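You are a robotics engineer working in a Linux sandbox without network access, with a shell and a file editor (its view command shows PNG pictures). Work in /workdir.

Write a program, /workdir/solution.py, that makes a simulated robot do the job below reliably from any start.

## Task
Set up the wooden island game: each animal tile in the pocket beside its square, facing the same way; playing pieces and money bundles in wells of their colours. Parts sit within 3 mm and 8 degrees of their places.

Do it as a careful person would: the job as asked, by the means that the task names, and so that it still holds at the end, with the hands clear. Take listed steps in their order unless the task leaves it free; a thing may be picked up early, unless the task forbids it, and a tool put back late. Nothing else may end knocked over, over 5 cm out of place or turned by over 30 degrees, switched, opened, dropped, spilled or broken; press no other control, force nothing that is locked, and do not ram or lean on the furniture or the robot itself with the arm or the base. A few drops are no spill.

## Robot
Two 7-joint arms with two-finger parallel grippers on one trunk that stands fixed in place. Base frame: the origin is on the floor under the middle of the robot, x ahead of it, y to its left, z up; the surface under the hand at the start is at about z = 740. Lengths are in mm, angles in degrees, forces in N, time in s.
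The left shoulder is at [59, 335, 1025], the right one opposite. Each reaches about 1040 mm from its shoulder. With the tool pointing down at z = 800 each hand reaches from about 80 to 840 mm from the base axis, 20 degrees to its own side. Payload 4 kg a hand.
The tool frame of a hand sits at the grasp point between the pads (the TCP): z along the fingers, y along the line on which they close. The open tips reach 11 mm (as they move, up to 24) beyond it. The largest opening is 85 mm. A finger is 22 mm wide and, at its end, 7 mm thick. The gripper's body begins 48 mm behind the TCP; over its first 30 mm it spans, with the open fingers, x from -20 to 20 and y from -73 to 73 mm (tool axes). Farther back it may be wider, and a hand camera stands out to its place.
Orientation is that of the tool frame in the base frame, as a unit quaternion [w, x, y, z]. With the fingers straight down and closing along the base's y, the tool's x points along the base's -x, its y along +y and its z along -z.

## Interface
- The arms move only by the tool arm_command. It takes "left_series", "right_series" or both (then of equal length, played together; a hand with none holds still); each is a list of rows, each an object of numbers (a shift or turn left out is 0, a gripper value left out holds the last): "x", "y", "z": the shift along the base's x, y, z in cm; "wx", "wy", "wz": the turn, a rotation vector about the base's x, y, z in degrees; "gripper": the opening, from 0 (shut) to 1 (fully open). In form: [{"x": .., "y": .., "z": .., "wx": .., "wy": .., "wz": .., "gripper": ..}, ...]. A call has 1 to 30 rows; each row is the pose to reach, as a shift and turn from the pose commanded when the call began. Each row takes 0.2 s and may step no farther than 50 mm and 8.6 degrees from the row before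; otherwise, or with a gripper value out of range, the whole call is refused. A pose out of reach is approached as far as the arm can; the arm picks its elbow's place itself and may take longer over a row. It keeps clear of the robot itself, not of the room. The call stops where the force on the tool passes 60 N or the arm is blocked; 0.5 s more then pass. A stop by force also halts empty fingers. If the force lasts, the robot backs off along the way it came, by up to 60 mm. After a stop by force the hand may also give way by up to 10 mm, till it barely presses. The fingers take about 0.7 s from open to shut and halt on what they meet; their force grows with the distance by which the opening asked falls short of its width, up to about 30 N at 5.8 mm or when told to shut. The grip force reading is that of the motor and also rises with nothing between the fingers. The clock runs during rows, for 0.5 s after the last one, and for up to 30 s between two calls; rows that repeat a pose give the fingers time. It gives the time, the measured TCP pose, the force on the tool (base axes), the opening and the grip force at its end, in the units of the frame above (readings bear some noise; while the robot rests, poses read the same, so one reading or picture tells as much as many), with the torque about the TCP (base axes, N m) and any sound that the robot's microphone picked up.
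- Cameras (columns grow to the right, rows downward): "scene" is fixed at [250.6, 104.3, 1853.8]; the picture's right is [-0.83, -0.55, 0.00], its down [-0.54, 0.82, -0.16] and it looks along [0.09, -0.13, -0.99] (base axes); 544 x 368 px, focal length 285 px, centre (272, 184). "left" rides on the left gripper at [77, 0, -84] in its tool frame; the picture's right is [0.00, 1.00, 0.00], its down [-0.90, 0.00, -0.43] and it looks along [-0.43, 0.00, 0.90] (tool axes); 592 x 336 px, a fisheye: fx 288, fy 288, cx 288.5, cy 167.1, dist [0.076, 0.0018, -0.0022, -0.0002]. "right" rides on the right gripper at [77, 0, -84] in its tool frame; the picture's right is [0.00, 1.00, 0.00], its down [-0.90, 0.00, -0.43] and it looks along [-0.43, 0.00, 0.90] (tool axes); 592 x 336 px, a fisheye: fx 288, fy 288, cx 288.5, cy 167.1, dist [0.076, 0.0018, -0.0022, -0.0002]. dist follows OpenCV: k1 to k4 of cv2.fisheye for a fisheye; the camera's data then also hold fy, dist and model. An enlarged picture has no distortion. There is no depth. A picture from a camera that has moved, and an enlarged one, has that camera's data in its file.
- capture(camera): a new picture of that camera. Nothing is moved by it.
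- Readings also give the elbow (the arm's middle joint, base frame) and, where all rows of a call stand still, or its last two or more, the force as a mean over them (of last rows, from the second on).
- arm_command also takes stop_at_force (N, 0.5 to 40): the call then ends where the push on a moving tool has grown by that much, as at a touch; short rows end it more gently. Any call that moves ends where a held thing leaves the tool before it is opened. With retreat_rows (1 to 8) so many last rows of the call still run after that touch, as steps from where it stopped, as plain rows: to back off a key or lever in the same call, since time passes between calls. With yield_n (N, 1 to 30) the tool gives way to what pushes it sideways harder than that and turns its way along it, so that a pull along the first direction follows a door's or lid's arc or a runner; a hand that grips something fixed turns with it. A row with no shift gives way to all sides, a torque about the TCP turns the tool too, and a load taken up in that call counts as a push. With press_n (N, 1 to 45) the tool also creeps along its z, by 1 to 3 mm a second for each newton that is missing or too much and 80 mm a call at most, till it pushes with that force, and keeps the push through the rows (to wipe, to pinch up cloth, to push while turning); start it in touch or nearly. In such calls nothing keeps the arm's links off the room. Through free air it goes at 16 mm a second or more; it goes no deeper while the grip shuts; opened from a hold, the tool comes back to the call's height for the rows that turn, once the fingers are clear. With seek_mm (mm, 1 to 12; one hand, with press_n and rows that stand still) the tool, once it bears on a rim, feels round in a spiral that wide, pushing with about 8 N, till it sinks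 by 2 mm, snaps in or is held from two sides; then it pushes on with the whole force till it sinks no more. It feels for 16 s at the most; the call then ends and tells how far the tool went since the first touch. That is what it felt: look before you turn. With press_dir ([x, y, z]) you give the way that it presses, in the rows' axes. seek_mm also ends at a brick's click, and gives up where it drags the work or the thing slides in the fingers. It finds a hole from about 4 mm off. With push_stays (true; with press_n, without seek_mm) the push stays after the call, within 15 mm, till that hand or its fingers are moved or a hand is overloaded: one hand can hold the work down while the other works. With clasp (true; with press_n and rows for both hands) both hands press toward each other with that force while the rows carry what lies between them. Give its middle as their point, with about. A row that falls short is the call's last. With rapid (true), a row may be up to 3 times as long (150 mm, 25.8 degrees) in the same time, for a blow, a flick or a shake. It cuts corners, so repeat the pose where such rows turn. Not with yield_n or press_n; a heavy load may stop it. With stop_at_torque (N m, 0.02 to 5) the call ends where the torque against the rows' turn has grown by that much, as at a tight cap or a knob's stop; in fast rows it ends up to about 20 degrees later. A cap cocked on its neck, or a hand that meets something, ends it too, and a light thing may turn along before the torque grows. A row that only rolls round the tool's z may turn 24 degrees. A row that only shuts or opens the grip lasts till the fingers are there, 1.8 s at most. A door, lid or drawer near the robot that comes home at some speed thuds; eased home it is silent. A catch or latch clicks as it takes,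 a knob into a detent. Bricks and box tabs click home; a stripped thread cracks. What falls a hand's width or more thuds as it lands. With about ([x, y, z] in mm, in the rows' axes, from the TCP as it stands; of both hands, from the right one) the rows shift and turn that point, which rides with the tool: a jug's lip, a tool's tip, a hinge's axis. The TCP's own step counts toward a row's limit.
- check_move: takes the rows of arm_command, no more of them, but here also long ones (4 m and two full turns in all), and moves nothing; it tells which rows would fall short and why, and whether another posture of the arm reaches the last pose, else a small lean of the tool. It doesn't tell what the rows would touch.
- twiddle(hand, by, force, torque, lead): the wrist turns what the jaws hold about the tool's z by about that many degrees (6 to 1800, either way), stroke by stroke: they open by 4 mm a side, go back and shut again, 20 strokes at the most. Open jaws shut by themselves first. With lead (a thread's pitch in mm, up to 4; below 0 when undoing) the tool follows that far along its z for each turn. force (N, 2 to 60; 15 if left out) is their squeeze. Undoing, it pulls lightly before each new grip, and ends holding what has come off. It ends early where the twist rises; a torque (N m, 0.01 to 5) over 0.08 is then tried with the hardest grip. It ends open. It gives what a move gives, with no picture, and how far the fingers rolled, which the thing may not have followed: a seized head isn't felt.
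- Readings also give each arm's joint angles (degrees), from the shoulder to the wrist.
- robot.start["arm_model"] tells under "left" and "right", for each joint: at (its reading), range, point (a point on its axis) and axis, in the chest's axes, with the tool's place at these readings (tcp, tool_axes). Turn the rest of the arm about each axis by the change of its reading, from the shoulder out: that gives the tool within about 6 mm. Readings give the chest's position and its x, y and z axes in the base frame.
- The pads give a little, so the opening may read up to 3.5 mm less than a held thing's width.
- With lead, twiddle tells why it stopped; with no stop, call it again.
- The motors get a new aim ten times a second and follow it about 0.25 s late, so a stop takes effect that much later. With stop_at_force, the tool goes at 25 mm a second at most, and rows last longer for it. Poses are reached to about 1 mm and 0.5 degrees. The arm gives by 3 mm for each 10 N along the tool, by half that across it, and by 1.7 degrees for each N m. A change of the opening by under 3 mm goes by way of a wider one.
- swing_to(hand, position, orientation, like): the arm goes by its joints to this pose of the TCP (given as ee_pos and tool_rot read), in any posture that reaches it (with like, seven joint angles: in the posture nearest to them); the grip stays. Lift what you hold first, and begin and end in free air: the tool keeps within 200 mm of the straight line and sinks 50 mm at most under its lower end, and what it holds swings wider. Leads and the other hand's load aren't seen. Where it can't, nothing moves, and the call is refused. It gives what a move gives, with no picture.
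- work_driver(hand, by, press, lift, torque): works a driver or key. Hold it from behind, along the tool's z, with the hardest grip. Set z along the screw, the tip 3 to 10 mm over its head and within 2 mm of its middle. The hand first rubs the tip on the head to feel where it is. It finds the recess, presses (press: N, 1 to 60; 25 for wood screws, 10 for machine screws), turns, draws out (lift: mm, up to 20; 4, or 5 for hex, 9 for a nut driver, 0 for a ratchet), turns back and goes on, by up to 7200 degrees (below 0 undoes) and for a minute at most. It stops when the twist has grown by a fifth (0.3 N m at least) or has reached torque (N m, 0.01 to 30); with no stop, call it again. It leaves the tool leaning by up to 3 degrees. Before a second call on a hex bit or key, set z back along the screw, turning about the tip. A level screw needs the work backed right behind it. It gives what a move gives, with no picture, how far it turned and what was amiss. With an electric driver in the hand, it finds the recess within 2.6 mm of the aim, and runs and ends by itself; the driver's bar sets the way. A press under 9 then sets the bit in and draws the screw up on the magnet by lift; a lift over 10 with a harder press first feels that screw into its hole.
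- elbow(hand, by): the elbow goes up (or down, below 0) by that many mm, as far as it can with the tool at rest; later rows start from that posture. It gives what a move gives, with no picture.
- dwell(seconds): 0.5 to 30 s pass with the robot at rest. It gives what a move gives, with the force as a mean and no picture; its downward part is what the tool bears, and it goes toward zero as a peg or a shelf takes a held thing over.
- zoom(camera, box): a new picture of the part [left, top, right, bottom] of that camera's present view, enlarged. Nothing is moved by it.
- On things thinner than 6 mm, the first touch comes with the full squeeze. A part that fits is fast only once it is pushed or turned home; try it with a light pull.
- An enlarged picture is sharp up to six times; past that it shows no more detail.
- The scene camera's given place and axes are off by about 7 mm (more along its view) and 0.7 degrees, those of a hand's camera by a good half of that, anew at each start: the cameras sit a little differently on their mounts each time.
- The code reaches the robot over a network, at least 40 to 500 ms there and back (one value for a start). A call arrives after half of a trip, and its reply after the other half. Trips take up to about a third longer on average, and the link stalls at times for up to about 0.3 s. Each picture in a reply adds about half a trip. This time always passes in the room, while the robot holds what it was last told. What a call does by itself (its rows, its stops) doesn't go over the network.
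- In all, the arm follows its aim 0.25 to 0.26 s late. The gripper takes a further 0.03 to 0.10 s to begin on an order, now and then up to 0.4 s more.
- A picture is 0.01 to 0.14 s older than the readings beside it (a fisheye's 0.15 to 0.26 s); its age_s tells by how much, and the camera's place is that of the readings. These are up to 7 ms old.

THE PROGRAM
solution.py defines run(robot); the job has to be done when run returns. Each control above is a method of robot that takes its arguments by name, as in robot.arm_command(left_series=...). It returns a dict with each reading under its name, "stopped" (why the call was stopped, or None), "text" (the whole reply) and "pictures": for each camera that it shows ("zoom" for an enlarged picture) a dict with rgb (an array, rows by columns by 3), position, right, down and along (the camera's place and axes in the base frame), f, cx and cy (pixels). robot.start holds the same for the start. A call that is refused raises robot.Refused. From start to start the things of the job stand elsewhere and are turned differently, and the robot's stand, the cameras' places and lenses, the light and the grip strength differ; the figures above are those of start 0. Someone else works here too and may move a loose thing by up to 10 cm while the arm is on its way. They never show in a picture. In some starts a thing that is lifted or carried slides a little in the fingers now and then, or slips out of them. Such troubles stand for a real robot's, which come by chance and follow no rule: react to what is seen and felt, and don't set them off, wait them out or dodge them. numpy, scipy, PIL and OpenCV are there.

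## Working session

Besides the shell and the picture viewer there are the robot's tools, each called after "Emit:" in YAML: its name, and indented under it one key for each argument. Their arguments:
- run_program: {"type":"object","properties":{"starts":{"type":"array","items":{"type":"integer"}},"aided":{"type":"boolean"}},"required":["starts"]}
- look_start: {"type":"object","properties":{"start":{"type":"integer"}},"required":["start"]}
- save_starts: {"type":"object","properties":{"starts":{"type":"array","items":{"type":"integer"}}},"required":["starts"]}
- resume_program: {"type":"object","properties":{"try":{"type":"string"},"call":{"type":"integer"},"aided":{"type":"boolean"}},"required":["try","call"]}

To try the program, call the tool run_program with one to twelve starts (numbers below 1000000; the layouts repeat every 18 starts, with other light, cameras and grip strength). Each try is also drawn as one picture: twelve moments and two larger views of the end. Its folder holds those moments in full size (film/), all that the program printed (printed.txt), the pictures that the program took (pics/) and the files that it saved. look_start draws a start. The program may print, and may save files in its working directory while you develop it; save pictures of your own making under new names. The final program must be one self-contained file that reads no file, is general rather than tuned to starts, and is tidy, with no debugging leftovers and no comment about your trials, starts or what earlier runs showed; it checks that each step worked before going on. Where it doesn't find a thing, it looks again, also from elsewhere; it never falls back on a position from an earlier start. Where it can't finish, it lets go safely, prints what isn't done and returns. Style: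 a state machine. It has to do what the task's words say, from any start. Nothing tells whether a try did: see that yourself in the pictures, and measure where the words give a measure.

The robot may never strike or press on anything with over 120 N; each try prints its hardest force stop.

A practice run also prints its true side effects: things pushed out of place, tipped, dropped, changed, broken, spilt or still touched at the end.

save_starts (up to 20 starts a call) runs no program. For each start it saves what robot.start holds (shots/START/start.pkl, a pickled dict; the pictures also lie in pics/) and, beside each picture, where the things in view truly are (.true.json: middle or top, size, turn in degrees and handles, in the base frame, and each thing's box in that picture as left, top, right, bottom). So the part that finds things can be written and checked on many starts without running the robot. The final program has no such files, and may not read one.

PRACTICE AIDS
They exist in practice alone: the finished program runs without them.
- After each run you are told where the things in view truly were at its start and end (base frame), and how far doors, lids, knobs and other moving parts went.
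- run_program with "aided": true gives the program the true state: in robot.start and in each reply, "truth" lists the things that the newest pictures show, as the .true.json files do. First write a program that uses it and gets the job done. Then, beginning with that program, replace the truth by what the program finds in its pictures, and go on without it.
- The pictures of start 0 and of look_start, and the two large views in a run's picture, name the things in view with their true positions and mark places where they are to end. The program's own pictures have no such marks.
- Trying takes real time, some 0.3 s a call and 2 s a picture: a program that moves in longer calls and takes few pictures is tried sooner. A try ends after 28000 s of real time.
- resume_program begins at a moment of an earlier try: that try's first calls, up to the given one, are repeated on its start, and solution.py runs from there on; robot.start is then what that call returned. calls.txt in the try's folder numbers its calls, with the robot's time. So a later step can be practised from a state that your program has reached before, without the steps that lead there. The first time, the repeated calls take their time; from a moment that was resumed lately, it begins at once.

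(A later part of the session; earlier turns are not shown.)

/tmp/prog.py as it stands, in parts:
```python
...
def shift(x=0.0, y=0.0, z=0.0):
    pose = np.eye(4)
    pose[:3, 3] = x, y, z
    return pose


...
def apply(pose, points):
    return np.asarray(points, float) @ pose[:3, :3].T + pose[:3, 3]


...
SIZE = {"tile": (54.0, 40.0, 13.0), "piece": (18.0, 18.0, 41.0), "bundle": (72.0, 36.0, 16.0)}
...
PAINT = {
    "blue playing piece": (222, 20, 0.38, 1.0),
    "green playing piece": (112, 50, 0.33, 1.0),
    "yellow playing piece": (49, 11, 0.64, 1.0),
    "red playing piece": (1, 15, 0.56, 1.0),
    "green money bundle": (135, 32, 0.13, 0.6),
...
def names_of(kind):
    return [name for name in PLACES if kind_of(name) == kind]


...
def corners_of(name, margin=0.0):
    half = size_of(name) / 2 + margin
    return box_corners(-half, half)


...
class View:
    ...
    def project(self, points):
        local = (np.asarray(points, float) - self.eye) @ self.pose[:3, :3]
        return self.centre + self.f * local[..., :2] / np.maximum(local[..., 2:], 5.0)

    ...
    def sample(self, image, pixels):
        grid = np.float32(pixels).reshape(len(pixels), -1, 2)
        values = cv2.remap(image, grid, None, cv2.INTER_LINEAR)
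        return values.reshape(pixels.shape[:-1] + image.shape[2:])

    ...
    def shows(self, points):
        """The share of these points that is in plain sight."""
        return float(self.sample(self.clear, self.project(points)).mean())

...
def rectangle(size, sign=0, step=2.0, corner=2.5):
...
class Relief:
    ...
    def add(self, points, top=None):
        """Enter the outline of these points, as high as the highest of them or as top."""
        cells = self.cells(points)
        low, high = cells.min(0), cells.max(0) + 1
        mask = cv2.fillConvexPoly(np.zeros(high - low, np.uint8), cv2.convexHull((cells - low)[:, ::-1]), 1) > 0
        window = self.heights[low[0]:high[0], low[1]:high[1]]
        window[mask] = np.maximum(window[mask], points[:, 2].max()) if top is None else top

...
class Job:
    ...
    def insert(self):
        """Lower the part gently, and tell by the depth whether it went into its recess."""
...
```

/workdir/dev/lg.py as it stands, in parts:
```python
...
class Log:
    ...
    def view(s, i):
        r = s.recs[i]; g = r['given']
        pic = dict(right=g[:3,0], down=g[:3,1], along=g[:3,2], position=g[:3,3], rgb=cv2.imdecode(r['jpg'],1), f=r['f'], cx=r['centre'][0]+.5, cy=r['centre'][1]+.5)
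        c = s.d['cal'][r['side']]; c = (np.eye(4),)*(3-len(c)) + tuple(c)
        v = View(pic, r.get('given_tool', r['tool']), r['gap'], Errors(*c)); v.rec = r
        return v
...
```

View /workdir/pics/s1.png

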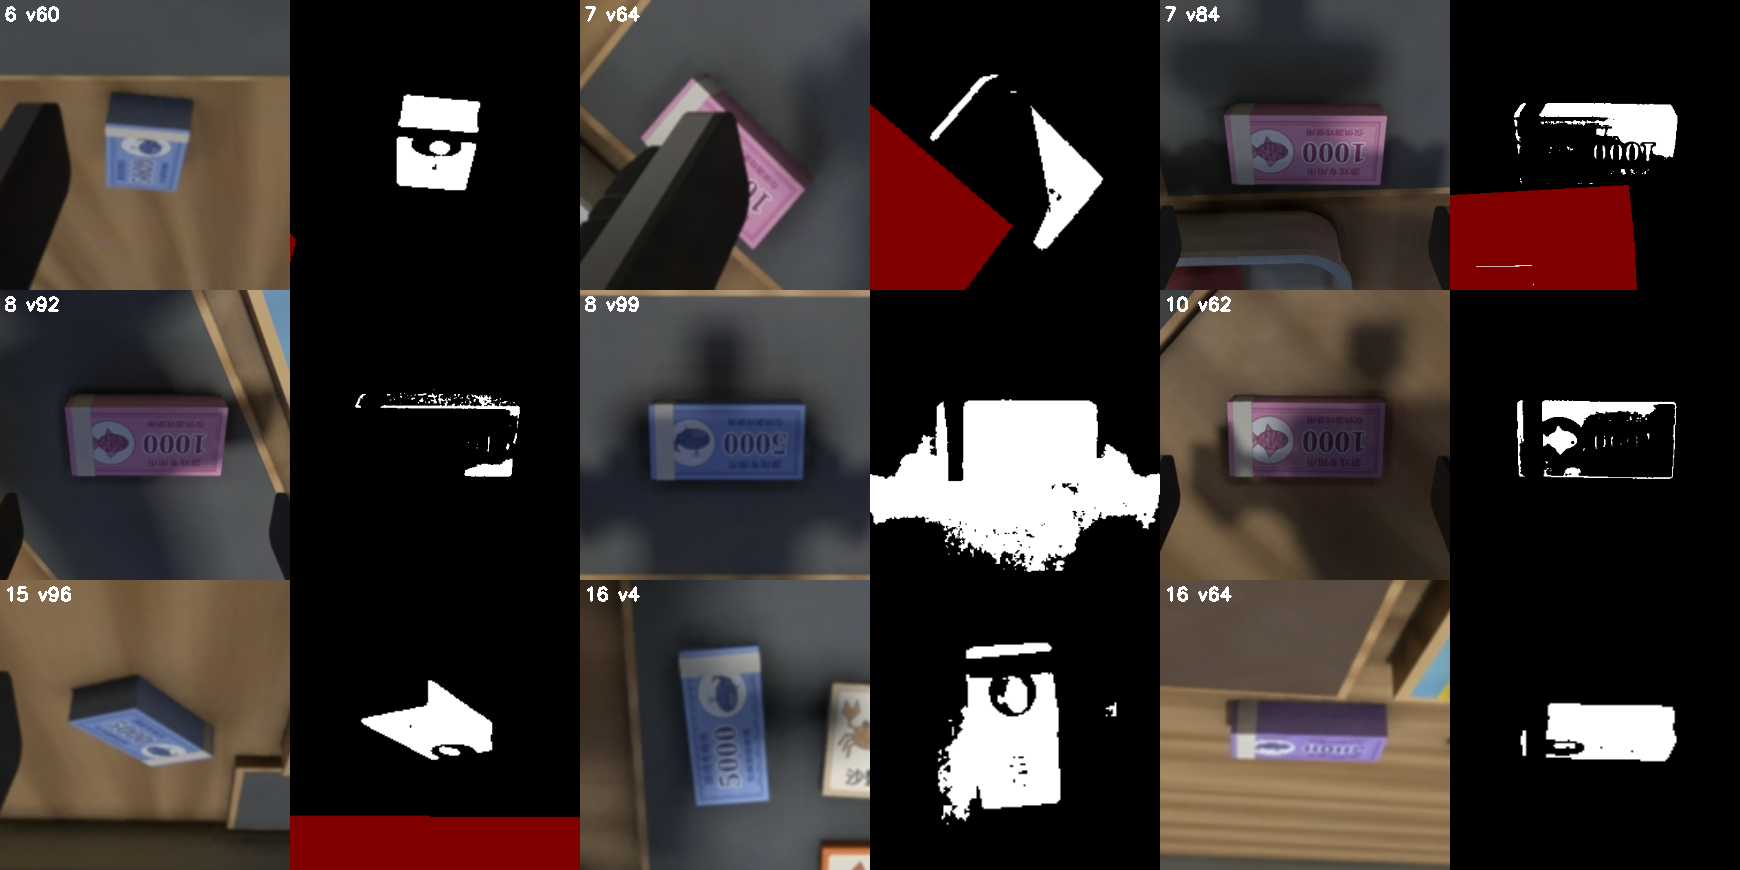

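```bash
cd /workdir; cat > dev/e8.py <<'EOF'
import sys; sys.path.insert(0,'/workdir/dev')
from lg import *
import collections
res=collections.defaultdict(list)
ground = rectangle((54, 26), step=3).moved(shift(-6, 0, SIZE["bundle"][2] / 2)).points
for run in ['011_start%d'%s for s in (3,6,7,8,10,13,15,16)]+['010_start0']:
    L=Log('runs/'+run); first={}
    for r in L.recs:
        for k,p in r['parts'].items(): first.setdefault(k,p)
    moved=set()
    for i,r in enumerate(L.recs):
        if r['held'] is not None: moved.add(r['name']); continue
        v=L.view(i)
        for name in names_of('bundle'):
            pose=first.get(name) if name not in moved else None
            if pose is None or v.shows(apply(pose,corners_of(name,2)))<.99 or (run=='011_start13' and i>60 and name[0]=='g'): continue
            hsv=cv2.cvtColor(v.sample(v.rgb,v.project(apply(pose,ground)))[None],cv2.COLOR_RGB2HSV)[0]
            res[name].append((*np.percentile(hsv[:,0],[20,80]),*np.percentile(hsv[:,1],[20,80]),np.median(hsv[:,2])))
for name,a in res.items():
    a=np.array(a); print(name,PAINT[name]); print('  hue lo',np.sort(a[:,0])[:6].round(),'hi',np.sort(a[:,1])[-6:].round(),'sat lo',np.sort(a[:,2])[:4],'hi',np.sort(a[:,3])[-4:],'V',a[:,4].min(),a[:,4].max())
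EOF
python3 dev/e8.py
```

```text
green money bundle (135, 32, 0.13, 0.6)
  hue lo [135. 137. 137. 137. 139. 142.] hi [153. 153. 154. 156. 161. 164.] sat lo [0.15 0.21 0.22 0.24] hi [0.33 0.33 0.33 0.34] V 61.753395080566406 200.35281372070312
purple money bundle (266, 21, 0.18, 0.7)
  hue lo [247. 250. 250. 251. 251. 251.] hi [256. 257. 258. 258. 258. 265.] sat lo [0.28 0.3  0.3  0.31] hi [0.41 0.43 0.43 0.45] V 72.13932037353516 223.05484008789062
pink money bundle (325, 22, 0.16, 0.7)
  hue lo [ 30. 278. 280. 283. 294. 299.] hi [326. 326. 327. 327. 328. 333.] sat lo [0.09 0.24 0.26 0.26] hi [0.38 0.38 0.38 0.4 ] V 40.532005310058594 195.37222290039062
blue money bundle (222, 20, 0.22, 0.7)
  hue lo [220. 221. 221. 221. 221. 221.] hi [224. 225. 225. 225. 225. 226.] sat lo [0.26 0.3  0.32 0.33] hi [0.5  0.51 0.51 0.53] V 54.0732536315918 207.51861572265625
```

```bash
cd /workdir && ls && wc -l src/*.py && cat src/a_model.py
```

```text
dev
mk.sh
pics
runs
shots
solution.py
src
src_011
start0
  226 src/a_model.py
  436 src/b_vision.py
  261 src/c_find.py
  186 src/d_arm.py
  387 src/e_plan.py
  410 src/f_job.py
 1906 total
"""Set up the wooden island game.

The hand cameras are calibrated on the board's print. Then every tile, playing piece and money
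bundle is looked at, gripped, measured in the fingers, set into its place and looked at again.
The job runs as a state machine (class Job). Lengths are in mm and angles in degrees; a pose
is a 4 x 4 matrix in the base frame.
"""
import copy
import functools
import itertools
from dataclasses import dataclass, replace

import cv2
import numpy as np
from scipy import fft
from scipy.optimize import least_squares
from scipy.spatial.transform import Rotation

# ---------------------------------------------------------------------------------- geometry

UP = np.array([0.0, 0.0, 1.0])


def shift(x=0.0, y=0.0, z=0.0):
    pose = np.eye(4)
    pose[:3, 3] = x, y, z
    return pose


def turn(x=0.0, y=0.0, z=0.0):
    """The turn by a rotation vector in degrees."""
    pose = np.eye(4)
    pose[:3, :3] = cv2.Rodrigues(np.radians([float(x), float(y), float(z)]))[0]
    return pose


def twist(six):
    return shift(*six[:3]) @ turn(*six[3:])


def untwist(pose):
    return np.r_[pose[:3, 3], Rotation.from_matrix(pose[:3, :3]).as_rotvec(degrees=True)]


def inverse(pose):
    result = np.eye(4)
    result[:3, :3] = pose[:3, :3].T
    result[:3, 3] = -pose[:3, :3].T @ pose[:3, 3]
    return result


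def apply(pose, points):
    return np.asarray(points, float) @ pose[:3, :3].T + pose[:3, 3]


def unit(vectors):
    return vectors / (np.linalg.norm(vectors, axis=-1, keepdims=True) + 1e-12)


def wrap(angle):
    return (angle + 180.0) % 360.0 - 180.0


def bearing(vector):
    return float(np.degrees(np.arctan2(vector[1], vector[0])))


def angle_between(a, b):
    return float(np.degrees(np.arccos(np.clip(unit(a) @ unit(b), -1.0, 1.0))))


def flat_distance(a, b):
    return float(np.hypot(a[0] - b[0], a[1] - b[1]))


def level_pose(x, y, z, yaw=0.0):
    return shift(x, y, z) @ turn(z=yaw)


def raised(pose, by):
    return shift(z=by) @ pose


def box_corners(low, high):
    return np.array(list(itertools.product(*zip(low, high))), float)


def ring(count):
    angles = (np.arange(count) + 0.5) * 2 * np.pi / count
    return np.c_[np.cos(angles), np.sin(angles)]


# ---------------------------------------------------------------------------------- the game
# The board's frame lies in the middle of its top face, x across it and y along it. A part's frame
# lies in its middle; z points out of its printed face (or to a piece's head), and x to the top of
# a tile's picture or to a bundle's band.

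TABLE_GUESS = 740.0
BOARD = (320.0, 440.0, 16.0)
TRAY = (364.0, 150.0, 9.0)
BIN = (302.0, 226.0, 48.0)
HEAP = 40.0  # how far what is in a bin may stand over its rim
RECESS = 4.0
SIZE = {"tile": (54.0, 40.0, 13.0), "piece": (18.0, 18.0, 41.0), "bundle": (72.0, 36.0, 16.0)}
TILE_LABEL, SQUARE_LABEL, POCKET_TO_SQUARE = (46.7, 33.0), (41.3, 34.8), 54.7
FRAME, POCKET_TO_FRAME, MONEY_FRAME, RING = (110.0, 49.3), 24.0, (83.0, 47.3), 17.1
BAND, MEDALLION = (24.7, 33.3), (16.9, 11.3)
FACE = {"tile": (44, 31), "bundle": (68, 33)}  # the part of a printed face that is compared
FOOT, NECK, HEAD = (9.0, -9.2), (4.3, 6.5), (7.1, 13.3)  # a piece's radii, with their heights
WOOD, SEA, SAND, WHITE = (200, 160, 110), (130, 170, 195), (225, 200, 155), (250, 240, 220)

# name: place on the board (x, y, facing) and the colour that is printed around it
PLACES = {
    "orange carp tile": (-125, -70, 0, (237, 131, 72)),
    "green turtle tile": (-125, -8, 0, (95, 158, 96)),
    "blue whale tile": (-125, 54, 0, (90, 115, 182)),
    "purple squid tile": (-125, 116, 0, (134, 98, 162)),
    "pink moth tile": (-125, 178, 0, (232, 150, 165)),
    "grey heron tile": (0, -185, 90, (150, 145, 142)),
    "black hen tile": (0, 185, -90, (75, 72, 72)),
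    "yellow fish tile": (125, -178, 180, (231, 189, 59)),
    "teal starfish tile": (125, -116, 180, (76, 140, 138)),
    "red beetle tile": (125, -54, 180, (205, 83, 78)),
    "beige crab tile": (125, 8, 180, (208, 180, 144)),
    "brown snail tile": (125, 70, 180, (133, 96, 75)),
    "blue playing piece": (-129, -185, 0, (80, 110, 190)),
    "green playing piece": (-129, -141, 0, (100, 164, 101)),
    "yellow playing piece": (-85, -185, 0, (250, 212, 77)),
    "red playing piece": (-85, -141, 0, (208, 91, 84)),
    "green money bundle": (0, -81, 0, (152, 193, 154)),
    "pink money bundle": (0, -27, 0, (234, 167, 191)),
    "purple money bundle": (0, 27, 0, (173, 147, 205)),
    "blue money bundle": (0, 81, 0, (160, 176, 220)),
}

# name: hue and its tolerance, least and greatest saturation (under white light)
PAINT = {
    "blue playing piece": (222, 20, 0.38, 1.0),
    "green playing piece": (112, 50, 0.33, 1.0),
    "yellow playing piece": (49, 11, 0.64, 1.0),
    "red playing piece": (1, 15, 0.56, 1.0),
    "green money bundle": (135, 32, 0.13, 0.6),
    "pink money bundle": (325, 22, 0.16, 0.7),
    "purple money bundle": (266, 21, 0.18, 0.7),
    "blue money bundle": (222, 20, 0.22, 0.7),
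}


def kind_of(name):
    return name.split()[-1]


def names_of(kind):
    return [name for name in PLACES if kind_of(name) == kind]


def size_of(name):
    return np.array(SIZE[kind_of(name)])


def corners_of(name, margin=0.0):
    half = size_of(name) / 2 + margin
    return box_corners(-half, half)


def solids_of(name, pose, margin=0.0):
    """Sets of points whose hulls together hold a part."""
    if kind_of(name) != "piece":
        return [apply(pose, corners_of(name, margin))]
    disc = lambda radius, z: np.c_[(radius + margin) * ring(16), np.full(16, z)]
    head = [disc(HEAD[0] * np.cos(angle), HEAD[1] + (HEAD[0] + margin) * np.sin(angle))
            for angle in np.radians([-60, -30, 0, 30, 60, 90])]
    body = [disc(FOOT[0], -SIZE["piece"][2] / 2), disc(*FOOT), disc(*NECK)]
    return [apply(pose, np.vstack(body)), apply(pose, np.vstack(head))]


def place_on_board(name):
    """The middle of a part's recess, level with the board's top."""
    x, y, facing, _ = PLACES[name]
    return level_pose(x, y, 0.0, facing)


def seat_on_board(name):
    """The pose of a part that sits in its recess."""
    return place_on_board(name) @ shift(z=size_of(name)[2] / 2 - RECESS)


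def square_on_board(name):
    return place_on_board(name) @ shift(x=POCKET_TO_SQUARE)


# The gripper, in the tool frame: its fingertips' reach and the boxes that hold it.

def tip_reach(gap):
    return float(np.interp(gap, [0, 18, 30, 40, 50, 60, 72, 85],
                           [24.0, 24.1, 23.5, 22.6, 21.0, 18.8, 15.4, 10.8]))


def finger_boxes(gap):
    tip, inner = tip_reach(gap), gap / 2
    finger = [((-11, inner, tip - 38), (11, inner + 7.5, tip)),
              ((-8, inner, tip - 38), (8, inner + 10, tip - 4)),
              ((-9, inner, tip - 38), (9, inner + 13, tip - 11)),
              ((-14, inner, tip - 50), (14, inner + 22, tip - 34)),
              ((-20, inner - 3, -70), (20, inner + 32, tip - 42)),
              ((-14, 0, -92), (14, min(75, inner + 43), tip - 62))]
    other = [((low[0], -high[1], low[2]), (high[0], -low[1], high[2])) for low, high in finger]
    return finger + other + [((-20, -30, -80), (20, 30, -48))]


WRIST_BOXES = [((-39, -43, -145), (39, 43, -78)), ((-48, -50, -360), (70, 50, -143)),
               ((62, -17, -118), (102, 17, -76))]


def box_surface(low, high, step):
    axes = [np.linspace(a, b, int((b - a) / step) + 2) for a, b in zip(low, high)]
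    points = np.array(list(itertools.product(*axes)))
    return points[(np.isclose(points, low) | np.isclose(points, high)).any(1)]


@functools.lru_cache(maxsize=None)
def hand_points(gap):
    return np.vstack([box_surface(*box, 8.0) for box in finger_boxes(gap)]
                     + [box_surface(*box, 22.0) for box in WRIST_BOXES])
```

```bash
cd /workdir && cat src/b_vision.py
```

```text
# ---------------------------------------------------------------------------------- pictures

@dataclass
class Errors:
    """How an arm is off in the base frame, how its camera is off on its mount, and the colour cast."""
    base: np.ndarray
    mount: np.ndarray
    white: np.ndarray


class View:
    """An undistorted picture of a hand's camera, with the poses of the camera and the tool."""

    def __init__(self, picture, given_tool, gap, errors):
        axes = np.column_stack([picture["right"], picture["down"], picture["along"]])
        self.given = shift(*picture["position"])
        self.given[:3, :3] = Rotation.from_matrix(axes).as_matrix()
        self.raw, self.given_tool, self.gap = picture["rgb"], given_tool, gap
        self.f = float(picture["f"])
        self.centre = np.array([picture["cx"], picture["cy"]], float) - 0.5
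        self.correct(errors)

    def correct(self, errors):
        """Allow for the errors of the arm and its camera, and mask the fingers."""
        self.pose, self.tool = errors.base @ self.given @ errors.mount, errors.base @ self.given_tool
        self.rgb = cv2.GaussianBlur(np.float32(self.raw / errors.white), (0, 0), 0.6)
        self.log = np.log(self.rgb + 6.0)
        self.clear = np.zeros(self.rgb.shape[:2], np.float32)
        self.clear[2:-2, 2:-2] = 1.0
        for low, high in finger_boxes(self.gap):
            self.paint(self.clear, apply(self.tool, box_corners(np.subtract(low, 0.7), np.add(high, 0.7))), 0)

    @property
    def eye(self):
        return self.pose[:3, 3]

    def project(self, points):
        local = (np.asarray(points, float) - self.eye) @ self.pose[:3, :3]
        return self.centre + self.f * local[..., :2] / np.maximum(local[..., 2:], 5.0)

    def on_plane(self, pixels, z):
        """Where the rays through these pixels meet the level z."""
        flat = (np.asarray(pixels, float) - self.centre) / self.f
        rays = flat @ self.pose[:3, :2].T + self.pose[:3, 2]
        return self.eye + rays * (z - self.eye[2]) / np.minimum(rays[..., 2:], -1e-3)

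    def aim_on(self, z):
        """The point of the level z that lies in the middle of the picture."""
        return self.on_plane(np.array(self.clear.shape[::-1]) / 2, z)

    def scale_at(self, point):
        """Pixels per mm."""
        return self.f / max(float((point - self.eye) @ self.pose[:3, 2]), 5.0)

    def sample(self, image, pixels):
        grid = np.float32(pixels).reshape(len(pixels), -1, 2)
        values = cv2.remap(image, grid, None, cv2.INTER_LINEAR)
        return values.reshape(pixels.shape[:-1] + image.shape[2:])

    def paint(self, image, points, value):
        """Fill the outline of these points in space."""
        hull = cv2.convexHull(np.int32(np.round(self.project(points).clip(-4e3, 4e3) * 16)))
        cv2.fillConvexPoly(image, hull, value, shift=4)

    def without(self, solids):
        """This view with the outlines of some solids masked."""
        rest = copy.copy(self)
        rest.clear = self.clear.copy()
        for points in solids:
            self.paint(rest.clear, points, 0)
        return rest

    def shows(self, points):
        """The share of these points that is in plain sight."""
        return float(self.sample(self.clear, self.project(points)).mean())

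    def patch(self, pose, size, shape, image=None):
        """The rectangle of this size about the pose, seen square on; rows run along its x."""
        x, y = np.meshgrid(*[((np.arange(n) + 0.5) / n - 0.5) * side for n, side in zip(shape, size)],
                           indexing="ij")
        pixels = self.project(apply(pose, np.stack([x, y, 0 * x], -1)))
        image = self.log if image is None else image
        shrink = self.scale_at(pose[:3, 3]) * size[0] / shape[0]
        if shrink > 1.3:
            image = cv2.GaussianBlur(image, (0, 0), 0.4 * shrink)
        return self.sample(image, pixels)

    def around(self, pose, radius):
        """The picture's part around a pose, shrunk to about a pixel a mm, for fast patches."""
        zoom = min(1.0, 1.0 / self.scale_at(pose[:3, 3]))
        side = int(2 * radius * self.scale_at(pose[:3, 3]) * zoom) + 2
        part = copy.copy(self)
        part.f, part.centre = self.f * zoom, (self.centre - self.project(pose[:3, 3])) * zoom + side / 2
        warp = np.c_[np.eye(2) * zoom, part.centre - self.centre * zoom]
        part.log = cv2.warpAffine(cv2.GaussianBlur(self.log, (0, 0), 0.4 / zoom), warp, (side, side),
                                  borderMode=cv2.BORDER_REPLICATE)
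        return part

    def painted(self, name):
        """The mask of the pixels that have this part's colour."""
        return has_paint(self.rgb, name) & (self.clear > 0)


def has_paint(rgb, name, slack=0.0):
    hue, tolerance, least, most = PAINT[name]
    hsv = cv2.cvtColor(np.float32(rgb), cv2.COLOR_RGB2HSV)
    return ((np.abs(wrap(hsv[..., 0] - hue)) < tolerance * (1 + slack)) & (hsv[..., 2] > 14)
            & (hsv[..., 1] > least * (1 - slack)) & (hsv[..., 1] <= most * (1 + slack)))


# ---------------------------------------------------------------------------------- edge models

@dataclass
class Edges:
    """Points on edges, with the way along them and out of them; sign 1 is lighter inside."""
    points: np.ndarray
    along: np.ndarray
    out: np.ndarray
    sign: np.ndarray

    def __add__(self, other):
        return Edges(*[np.concatenate(pair) for pair in zip(vars(self).values(), vars(other).values())])

    def __getitem__(self, keep):
        return Edges(*[values[keep] for values in vars(self).values()])

    def moved(self, pose):
        rotation = pose[:3, :3].T
        return Edges(apply(pose, self.points), self.along @ rotation, self.out @ rotation, self.sign)


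def flat_edges(points, out, sign):
    lift = lambda flat: np.c_[flat, np.zeros(len(flat))]
    return Edges(lift(points), np.cross(UP, lift(out)), lift(out), np.full(len(points), sign))


def rectangle(size, sign=0, step=2.0, corner=2.5):
    points, out = [], []
    for axis, side in itertools.product((0, 1), (-1, 1)):
        half = size[1 - axis] / 2 - corner
        for position in np.linspace(-half, half, int(2 * half / step) + 2):
            points.append(np.roll([side * size[axis] / 2, position], axis))
            out.append(np.roll([side, 0.0], axis))
    return flat_edges(np.array(points), np.array(out), sign)


def circle(radius, sign=0, count=32):
    return flat_edges(radius * ring(count), ring(count), sign)


def board_edges():
    parts = []
    for name in PLACES:
        place = place_on_board(name)
        if kind_of(name) == "tile":
            parts.append(rectangle(SQUARE_LABEL, 1, 3.0).moved(square_on_board(name)))
            parts.append(rectangle(FRAME, 0, 4.0).moved(place @ shift(x=POCKET_TO_FRAME)))
        elif kind_of(name) == "piece":
            parts.append(circle(RING, -1).moved(place))
        else:
            parts.append(rectangle(MONEY_FRAME, 0, 4.0).moved(place))
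    return sum(parts[1:], parts[0])


def bundle_edges():
    length, width, height = SIZE["bundle"]
    band = rectangle((BAND[1] - BAND[0], width), 1, 1.5, 1.5).moved(shift(x=np.mean(BAND)))
    band = band[(band.out[:, 0] > 0.5) | ((band.out[:, 0] < -0.5) & (np.abs(band.points[:, 1]) > 9.5))]
    medallion = circle(MEDALLION[1], 1, 48).moved(shift(x=MEDALLION[0]))
    medallion = medallion[medallion.points[:, 0] < BAND[0] - 1.5]
    return (rectangle((length, width), 0, 2.5, 1.5) + band + medallion).moved(shift(z=height / 2))


BOARD_EDGES = board_edges()
FACE_EDGES = {"tile": rectangle(TILE_LABEL, 1, 1.5).moved(shift(z=SIZE["tile"][2] / 2)),
              "bundle": bundle_edges()}


def piece_solids(pose, eye):
    """Points whose two outlines are those of a piece's body and of its head."""
    disc = lambda radius, z: np.c_[radius * ring(24), np.full(24, z)]
    body = np.vstack([disc(FOOT[0], -SIZE["piece"][2] / 2), disc(*FOOT), disc(*NECK)])
    middle = apply(pose, [0, 0, HEAD[1]])
    sight = unit(eye - middle)
    side = unit(np.cross(sight, [0.6, 0.8, 0.0]))
    return apply(pose, body), middle + HEAD[0] * ring(24) @ np.array([side, np.cross(sight, side)])


def piece_edges(view, pose, floor=0.0):
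    """A piece's outline above the floor as this view sees it, in the piece's frame."""
    eye = apply(inverse(pose), view.eye)
    sight = unit(eye - [0, 0, HEAD[1]])
    side = unit(np.cross(sight, [0.6, 0.8, 0.0]))
    out = ring(48) @ np.array([side, np.cross(sight, side)])
    lean = HEAD[0] / np.linalg.norm(eye - [0, 0, HEAD[1]])
    points = [0, 0, HEAD[1]] + HEAD[0] * (out * np.sqrt(1 - lean ** 2) + sight * lean)
    edges = Edges(points, np.cross(sight, out), out, np.zeros(48))
    bottom = (FOOT[0], -SIZE["piece"][2] / 2)
    for radius, z in (bottom, FOOT):
        edges = edges + circle(radius, 0, 60).moved(shift(z=z))
    for (r0, z0), (r1, z1) in ((bottom, FOOT), (FOOT, NECK)):
        slope = (r0 - r1) / (z1 - z0)
        cosine = (r0 - slope * (eye[2] - z0)) / np.hypot(eye[0], eye[1])
        for way in (-1, 1) if abs(cosine) < 1 else ():
            angle = np.arctan2(eye[1], eye[0]) + way * np.arccos(cosine)
            radial = np.array([np.cos(angle), np.sin(angle), 0.0])
            start, end = r0 * radial + z0 * UP, r1 * radial + z1 * UP
            points = np.linspace(start, end, 14)[1:-1]
            edges = edges + Edges(points, np.tile(unit(end - start), (12, 1)),
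                                  np.tile(radial, (12, 1)), np.zeros(12))
    pixels = view.project(apply(pose, edges.points))
    keep = apply(pose, edges.points)[:, 2] > floor
    for solid in piece_solids(pose, view.eye):
        hull = cv2.convexHull(np.float32(view.project(solid)))
        keep &= [cv2.pointPolygonTest(hull, pixel.tolist(), True) < 0.08 * view.scale_at(pose[:3, 3])
                 for pixel in pixels]
    return edges[keep]


@dataclass
class Fit:
    """A fitted pose. Support is the share of the model's visible edges that the picture bears out,
    and firmness is that share in the direction where it is least."""
    pose: np.ndarray
    support: float = 0.0
    seen: float = 0.0
    firmness: float = 0.0
    matches: tuple = ()


def find_edges(view, pose, edges, reach):
    """For each model point, the strongest edge within reach (pixels) across it."""
    edges = edges.moved(pose)
    pixels = view.project(edges.points)
    along = unit(view.project(edges.points + 0.1 * edges.along) - pixels)
    across = along[:, ::-1] * [1, -1]
    across *= np.sign(np.sum(across * (view.project(edges.points + 0.1 * edges.out) - pixels), 1))[:, None]
    steps = np.arange(-np.ceil(reach) - 1, np.ceil(reach) + 1.1, 0.5)
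    line = pixels[:, None] + steps[:, None] * across[:, None]
    colours = sum(view.sample(view.rgb, line + k * along[:, None]) for k in (-1, 0, 1)) / 3
    change = (colours[:, :-2] - colours[:, 2:]) / (colours.mean(1, keepdims=True) + 12.0)
    signed = change * edges.sign[:, None, None]
    strength = np.where(edges.sign[:, None] == 0, np.linalg.norm(change, axis=2),
                        signed.max(2) + signed.mean(2))
    steps = steps[1:-1]
    inner = strength[:, 1:-1]
    peaks = np.where((inner >= strength[:, :-2]) & (inner > strength[:, 2:]), inner, 0.0)
    best = np.argmax(np.minimum(peaks, 0.2 + 0.3 * peaks) * np.exp(-0.7 * (steps[1:-1] / reach) ** 2), 1) + 1
    rows = np.arange(len(best))
    before, peak, after = (strength[rows, best + k] for k in (-1, 0, 1))
    offset = steps[best] + 0.25 * (before - after) / np.minimum(before - 2 * peak + after, -1e-6)
    visible = view.sample(view.clear, line).min(1) > 0.99
    found = visible & (peaks[rows, best - 1] > 0.035)
    return np.sum(across * pixels, 1) + np.where(found, offset, 0.0), across, found, visible


def fit_edges(view, pose, model, leeway, reaches, tolerance=0.25):
    """Refine a pose on the picture's edges. Leeway: how far it may go along and about its axes."""
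    stiffness = 1.0 / np.maximum(np.array(leeway, float), 1e-3) ** 2
    gone = np.zeros(6)
    for reach_mm in reaches:
        edges = model(view, pose) if callable(model) else model
        reach = max(1.5, reach_mm * view.scale_at(pose[:3, 3]))
        if len(edges.points) < 12:
            return Fit(pose)
        target, across, found, visible = find_edges(view, pose, edges, reach)
        if found.sum() < 12:
            return Fit(pose)
        measure = lambda at: np.sum(across * view.project(apply(at, edges.points)), 1)
        for width in (reach, 0.5 * reach, 0.3 * reach, 0.2 * reach):
            now = measure(pose)
            slopes = np.column_stack([(measure(pose @ twist(step)) - now) / 0.01 for step in 0.01 * np.eye(6)])
            weight = found / (1 + ((target - now) / max(width, 0.4)) ** 2) ** 2
            step = np.linalg.solve(slopes.T * weight @ slopes + np.diag(stiffness),
                                   slopes.T * weight @ (target - now) - stiffness * gone)
            pose, gone = pose @ twist(step), gone + step
    good = found & (np.abs(target - measure(pose)) < max(0.6, tolerance * view.scale_at(pose[:3, 3])))
    shares = np.linalg.solve(across[visible].T @ across[visible] + np.eye(2), across[good].T @ across[good])
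    return Fit(pose, good.sum() / visible.sum(), visible.mean(), np.linalg.eigvals(shares).real.min(),
               (edges.points[good], across[good], target[good]))


def search_pose(view, guesses, edges, spread, colour=None, count=3000):
    """Try random poses about the guesses, in narrowing rounds; gives the one that fits best."""
    random = np.random.default_rng(0)
    edges = edges[::max(1, len(edges.points) // 70)]
    poses, spread = np.array(guesses), np.array(spread, float)
    for gap in (2.6, 2.0, 1.4, 0.9, 0.6):
        twists = random.normal(size=(count, 6)) * spread
        twists[:len(poses)] = 0.0
        steps = np.tile(np.eye(4), (count, 1, 1))
        steps[:, :3, :3] = Rotation.from_rotvec(twists[:, 3:], degrees=True).as_matrix()
        steps[:, :3, 3] = twists[:, :3]
        poses = poses[np.arange(count) % len(poses)] @ steps
        gap = max(gap, 1.0 / view.scale_at(poses[0, :3, 3]))
        inner, outer = (view.project((edges.points + way * gap * edges.out) @ poses[:, :3, :3].transpose(0, 2, 1)
                                     + poses[:, None, :3, 3]) for way in (-1, 1))
        change = view.sample(view.log, inner) - view.sample(view.log, outer)
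        plain = np.minimum(np.linalg.norm(change, axis=2) / 0.3, 1.0)
        if colour is not None:
            plain *= view.sample(colour, inner)
        signed = change * edges.sign[:, None]
        score = np.where(edges.sign == 0, plain, np.clip((signed.max(2) + signed.mean(2)) / 0.4, -0.5, 1.0))
        clear = view.sample(view.clear, inner) * view.sample(view.clear, outer)
        poses = poses[np.argsort(-np.mean(score * clear + 0.3 * (1 - clear), 1))[:count // 100]]
        spread *= 0.55
    return poses[0]


# ---------------------------------------------------------------------------------- the board

def draw_board(scale):
    """The board's print, roughly; rows run along its x."""
    image = np.full((int(BOARD[0] * scale), int(BOARD[1] * scale), 3), WOOD, np.uint8)

    def fill(pose, outline, colour):
        points = apply(pose, np.c_[outline, np.zeros(len(outline))])[:, :2] + np.array(BOARD[:2]) / 2
        cv2.fillConvexPoly(image, np.int32((points[:, ::-1] * scale - 0.5) * 16), colour, cv2.LINE_AA, 4)

    oblong = lambda size: np.array([[1, 1], [1, -1], [-1, -1], [-1, 1]]) * size[:2] / 2
    fill(shift(), oblong((310, 430)), SEA)
    fill(shift(), oblong((190, 306)), SAND)
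    fill(shift(-100.5, -163), oblong((106, 100)), WHITE)
    for name, (*_, colour) in PLACES.items():
        place = place_on_board(name)
        if kind_of(name) == "tile":
            fill(place @ shift(x=POCKET_TO_FRAME), oblong(FRAME), colour)
            fill(place, oblong(SIZE["tile"]), WOOD)
            fill(square_on_board(name), oblong(SQUARE_LABEL), WHITE)
            fill(square_on_board(name), 11 * ring(12), colour)
        elif kind_of(name) == "piece":
            fill(place, RING * ring(24), colour)
            fill(place, FOOT[0] * ring(24), WOOD)
        else:
            fill(place, oblong(MONEY_FRAME), colour)
    return image


def detail(log, sigma):
    """A picture without its shading."""
    return log - cv2.GaussianBlur(log, (0, 0), sigma)


def mosaic(views, middle, size, scale):
    """The views blended on the level of this pose, and the mask of what they cover."""
    shape = np.int32(np.array(size) * scale)
    total, weights = 0.0, 1e-6
    for view in views:
        weight = view.patch(middle, size, shape, cv2.distanceTransform(np.uint8(view.clear), cv2.DIST_L2, 3))
        total = total + view.patch(middle, size, shape) * weight[..., None] ** 2
        weights = weights + weight[..., None] ** 2
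    return np.float32(total / weights), weights[..., 0] > 9


def spot_board(views, middle, size, yaws):
    """The best match of the board's print within an area, and how good it is."""
    scale = 0.25
    log, seen = mosaic(views, middle, size, scale)
    shape = np.array(seen.shape)
    area = detail(log, 4) * cv2.erode(np.uint8(seen), np.ones((9, 9)))[..., None]
    drawing = detail(np.log(cv2.resize(draw_board(1.0), None, fx=scale, fy=scale,
                                       interpolation=cv2.INTER_AREA) + np.float32(6)), 4)
    side = int(np.hypot(*drawing.shape[:2]))
    best = (0.0, middle)
    for yaw in yaws:
        warp = cv2.getRotationMatrix2D((np.array(drawing.shape[1::-1]) - 1) / 2, yaw, 1)
        warp[:, 2] += (side - np.array(drawing.shape[1::-1])) / 2
        scores = cv2.matchTemplate(area, cv2.warpAffine(drawing, warp, (side, side)), cv2.TM_CCORR_NORMED)
        _, score, _, (column, row) = cv2.minMaxLoc(scores)
        if score > best[0]:
            x, y = (np.array([row, column]) + (side - shape) / 2) / scale
            best = (score, middle @ level_pose(x, y, 0.0, yaw))
    return best


def fit_board(view, guess, loose=False):
    """The board's pose near a guess, or None. A loose fit also finds its height and tilt."""
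    edges = BOARD_EDGES[view.sample(view.clear, view.project(apply(guess, BOARD_EDGES.points))) > 0.99]
    if len(edges.points) < 40:
        return None
    pivot = shift(*edges.points.mean(0))
    edges, pose = edges.moved(inverse(pivot)), guess @ pivot
    leeway = (9, 9, 9, 2, 2, 3) if loose else (5, 5, 0.3, 0.03, 0.03, 2)
    best = Fit(pose)
    for spread in [(3, 3, 3, 0.5, 0.5, 1.2)] if loose else [None, (2, 2, 0, 0, 0, 0.5), (5, 5, 0, 0, 0, 1.5)]:
        if best.firmness < 0.88:
            start = search_pose(view, [pose], edges, spread) if spread else pose
            best = max(best, fit_edges(view, start, edges, leeway, (2.2, 1.2, 0.9), 0.6), key=lambda fit: fit.firmness)
    if best.firmness < 0.66:
        return None
    frames = fit_edges(view, best.pose, edges[edges.sign <= 0], np.minimum(leeway, 0.3), (0.8,), 0.6)
    final = frames if frames.support > 0.6 else best
    points, across, target = final.matches
    return replace(best, pose=final.pose @ inverse(pivot), matches=(apply(pivot, points), across, target))


def calibrate(sightings):
    """A camera's true place on its mount, the board's pose and the error in pixels, from views with fits."""
    def errors(values):
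        board, parts = level_pose(*values[:4]), [values[4:] / [5, 5, 5, 0.5, 0.5, 0.5]]
        for view, fit in sightings:
            points, across, target = fit.matches
            view.pose = view.given @ twist(values[4:])
            parts.append(np.sum(across * view.project(apply(board, points)), 1) - target)
        return np.concatenate(parts)

    first = sightings[0][1].pose
    values = least_squares(errors, np.r_[first[:3, 3], bearing(first[:3, 0]), np.zeros(6)], loss="soft_l1").x
    return twist(values[4:]), level_pose(*values[:4]), np.std(errors(values))


def white_of(sightings, board):
    """The camera's colour cast, from the white corners of the board's squares."""
    corners = np.array([[x, y, 0.0] for x in (-18.0, 18.0) for y in (-14.5, 14.5)])
    points = np.vstack([apply(board @ square_on_board(name), corners) for name in names_of("tile")])
    colours = np.vstack([view.sample(view.rgb, view.project(points))[view.sample(view.clear, view.project(points)) > 0.99]
                         for view, _ in sightings])
    colours = colours[np.argsort(colours.max(1))[:max(8, np.sum(colours.max(1) < 250))]]
    return np.median(colours / colours.mean(1, keepdims=True), 0) / [1.03, 1.01, 0.96]


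def read_squares(views, board):
    """Each animal's picture, as the board's squares show it."""
    faces = {}
    label, outline = rectangle(SQUARE_LABEL, 1, 1.5), rectangle(np.add(SQUARE_LABEL, 4), step=6).points
    size = np.multiply(FACE["tile"], SQUARE_LABEL) / TILE_LABEL
    for name in names_of("tile"):
        square = board @ square_on_board(name)
        fits = [(view, fit_edges(view, square, label, (4, 4, 0.05, 0.05, 0.05, 1), (3.0, 1.8, 1.0)))
                for view in views if view.shows(apply(square, outline)) > 0.999]
        seen = [view.patch(fit.pose, size, FACE["tile"]) for view, fit in fits if fit.firmness > 0.7]
        if seen:
            faces[name] = np.median([face - face.mean((0, 1)) for face in seen], 0)
    return faces
```

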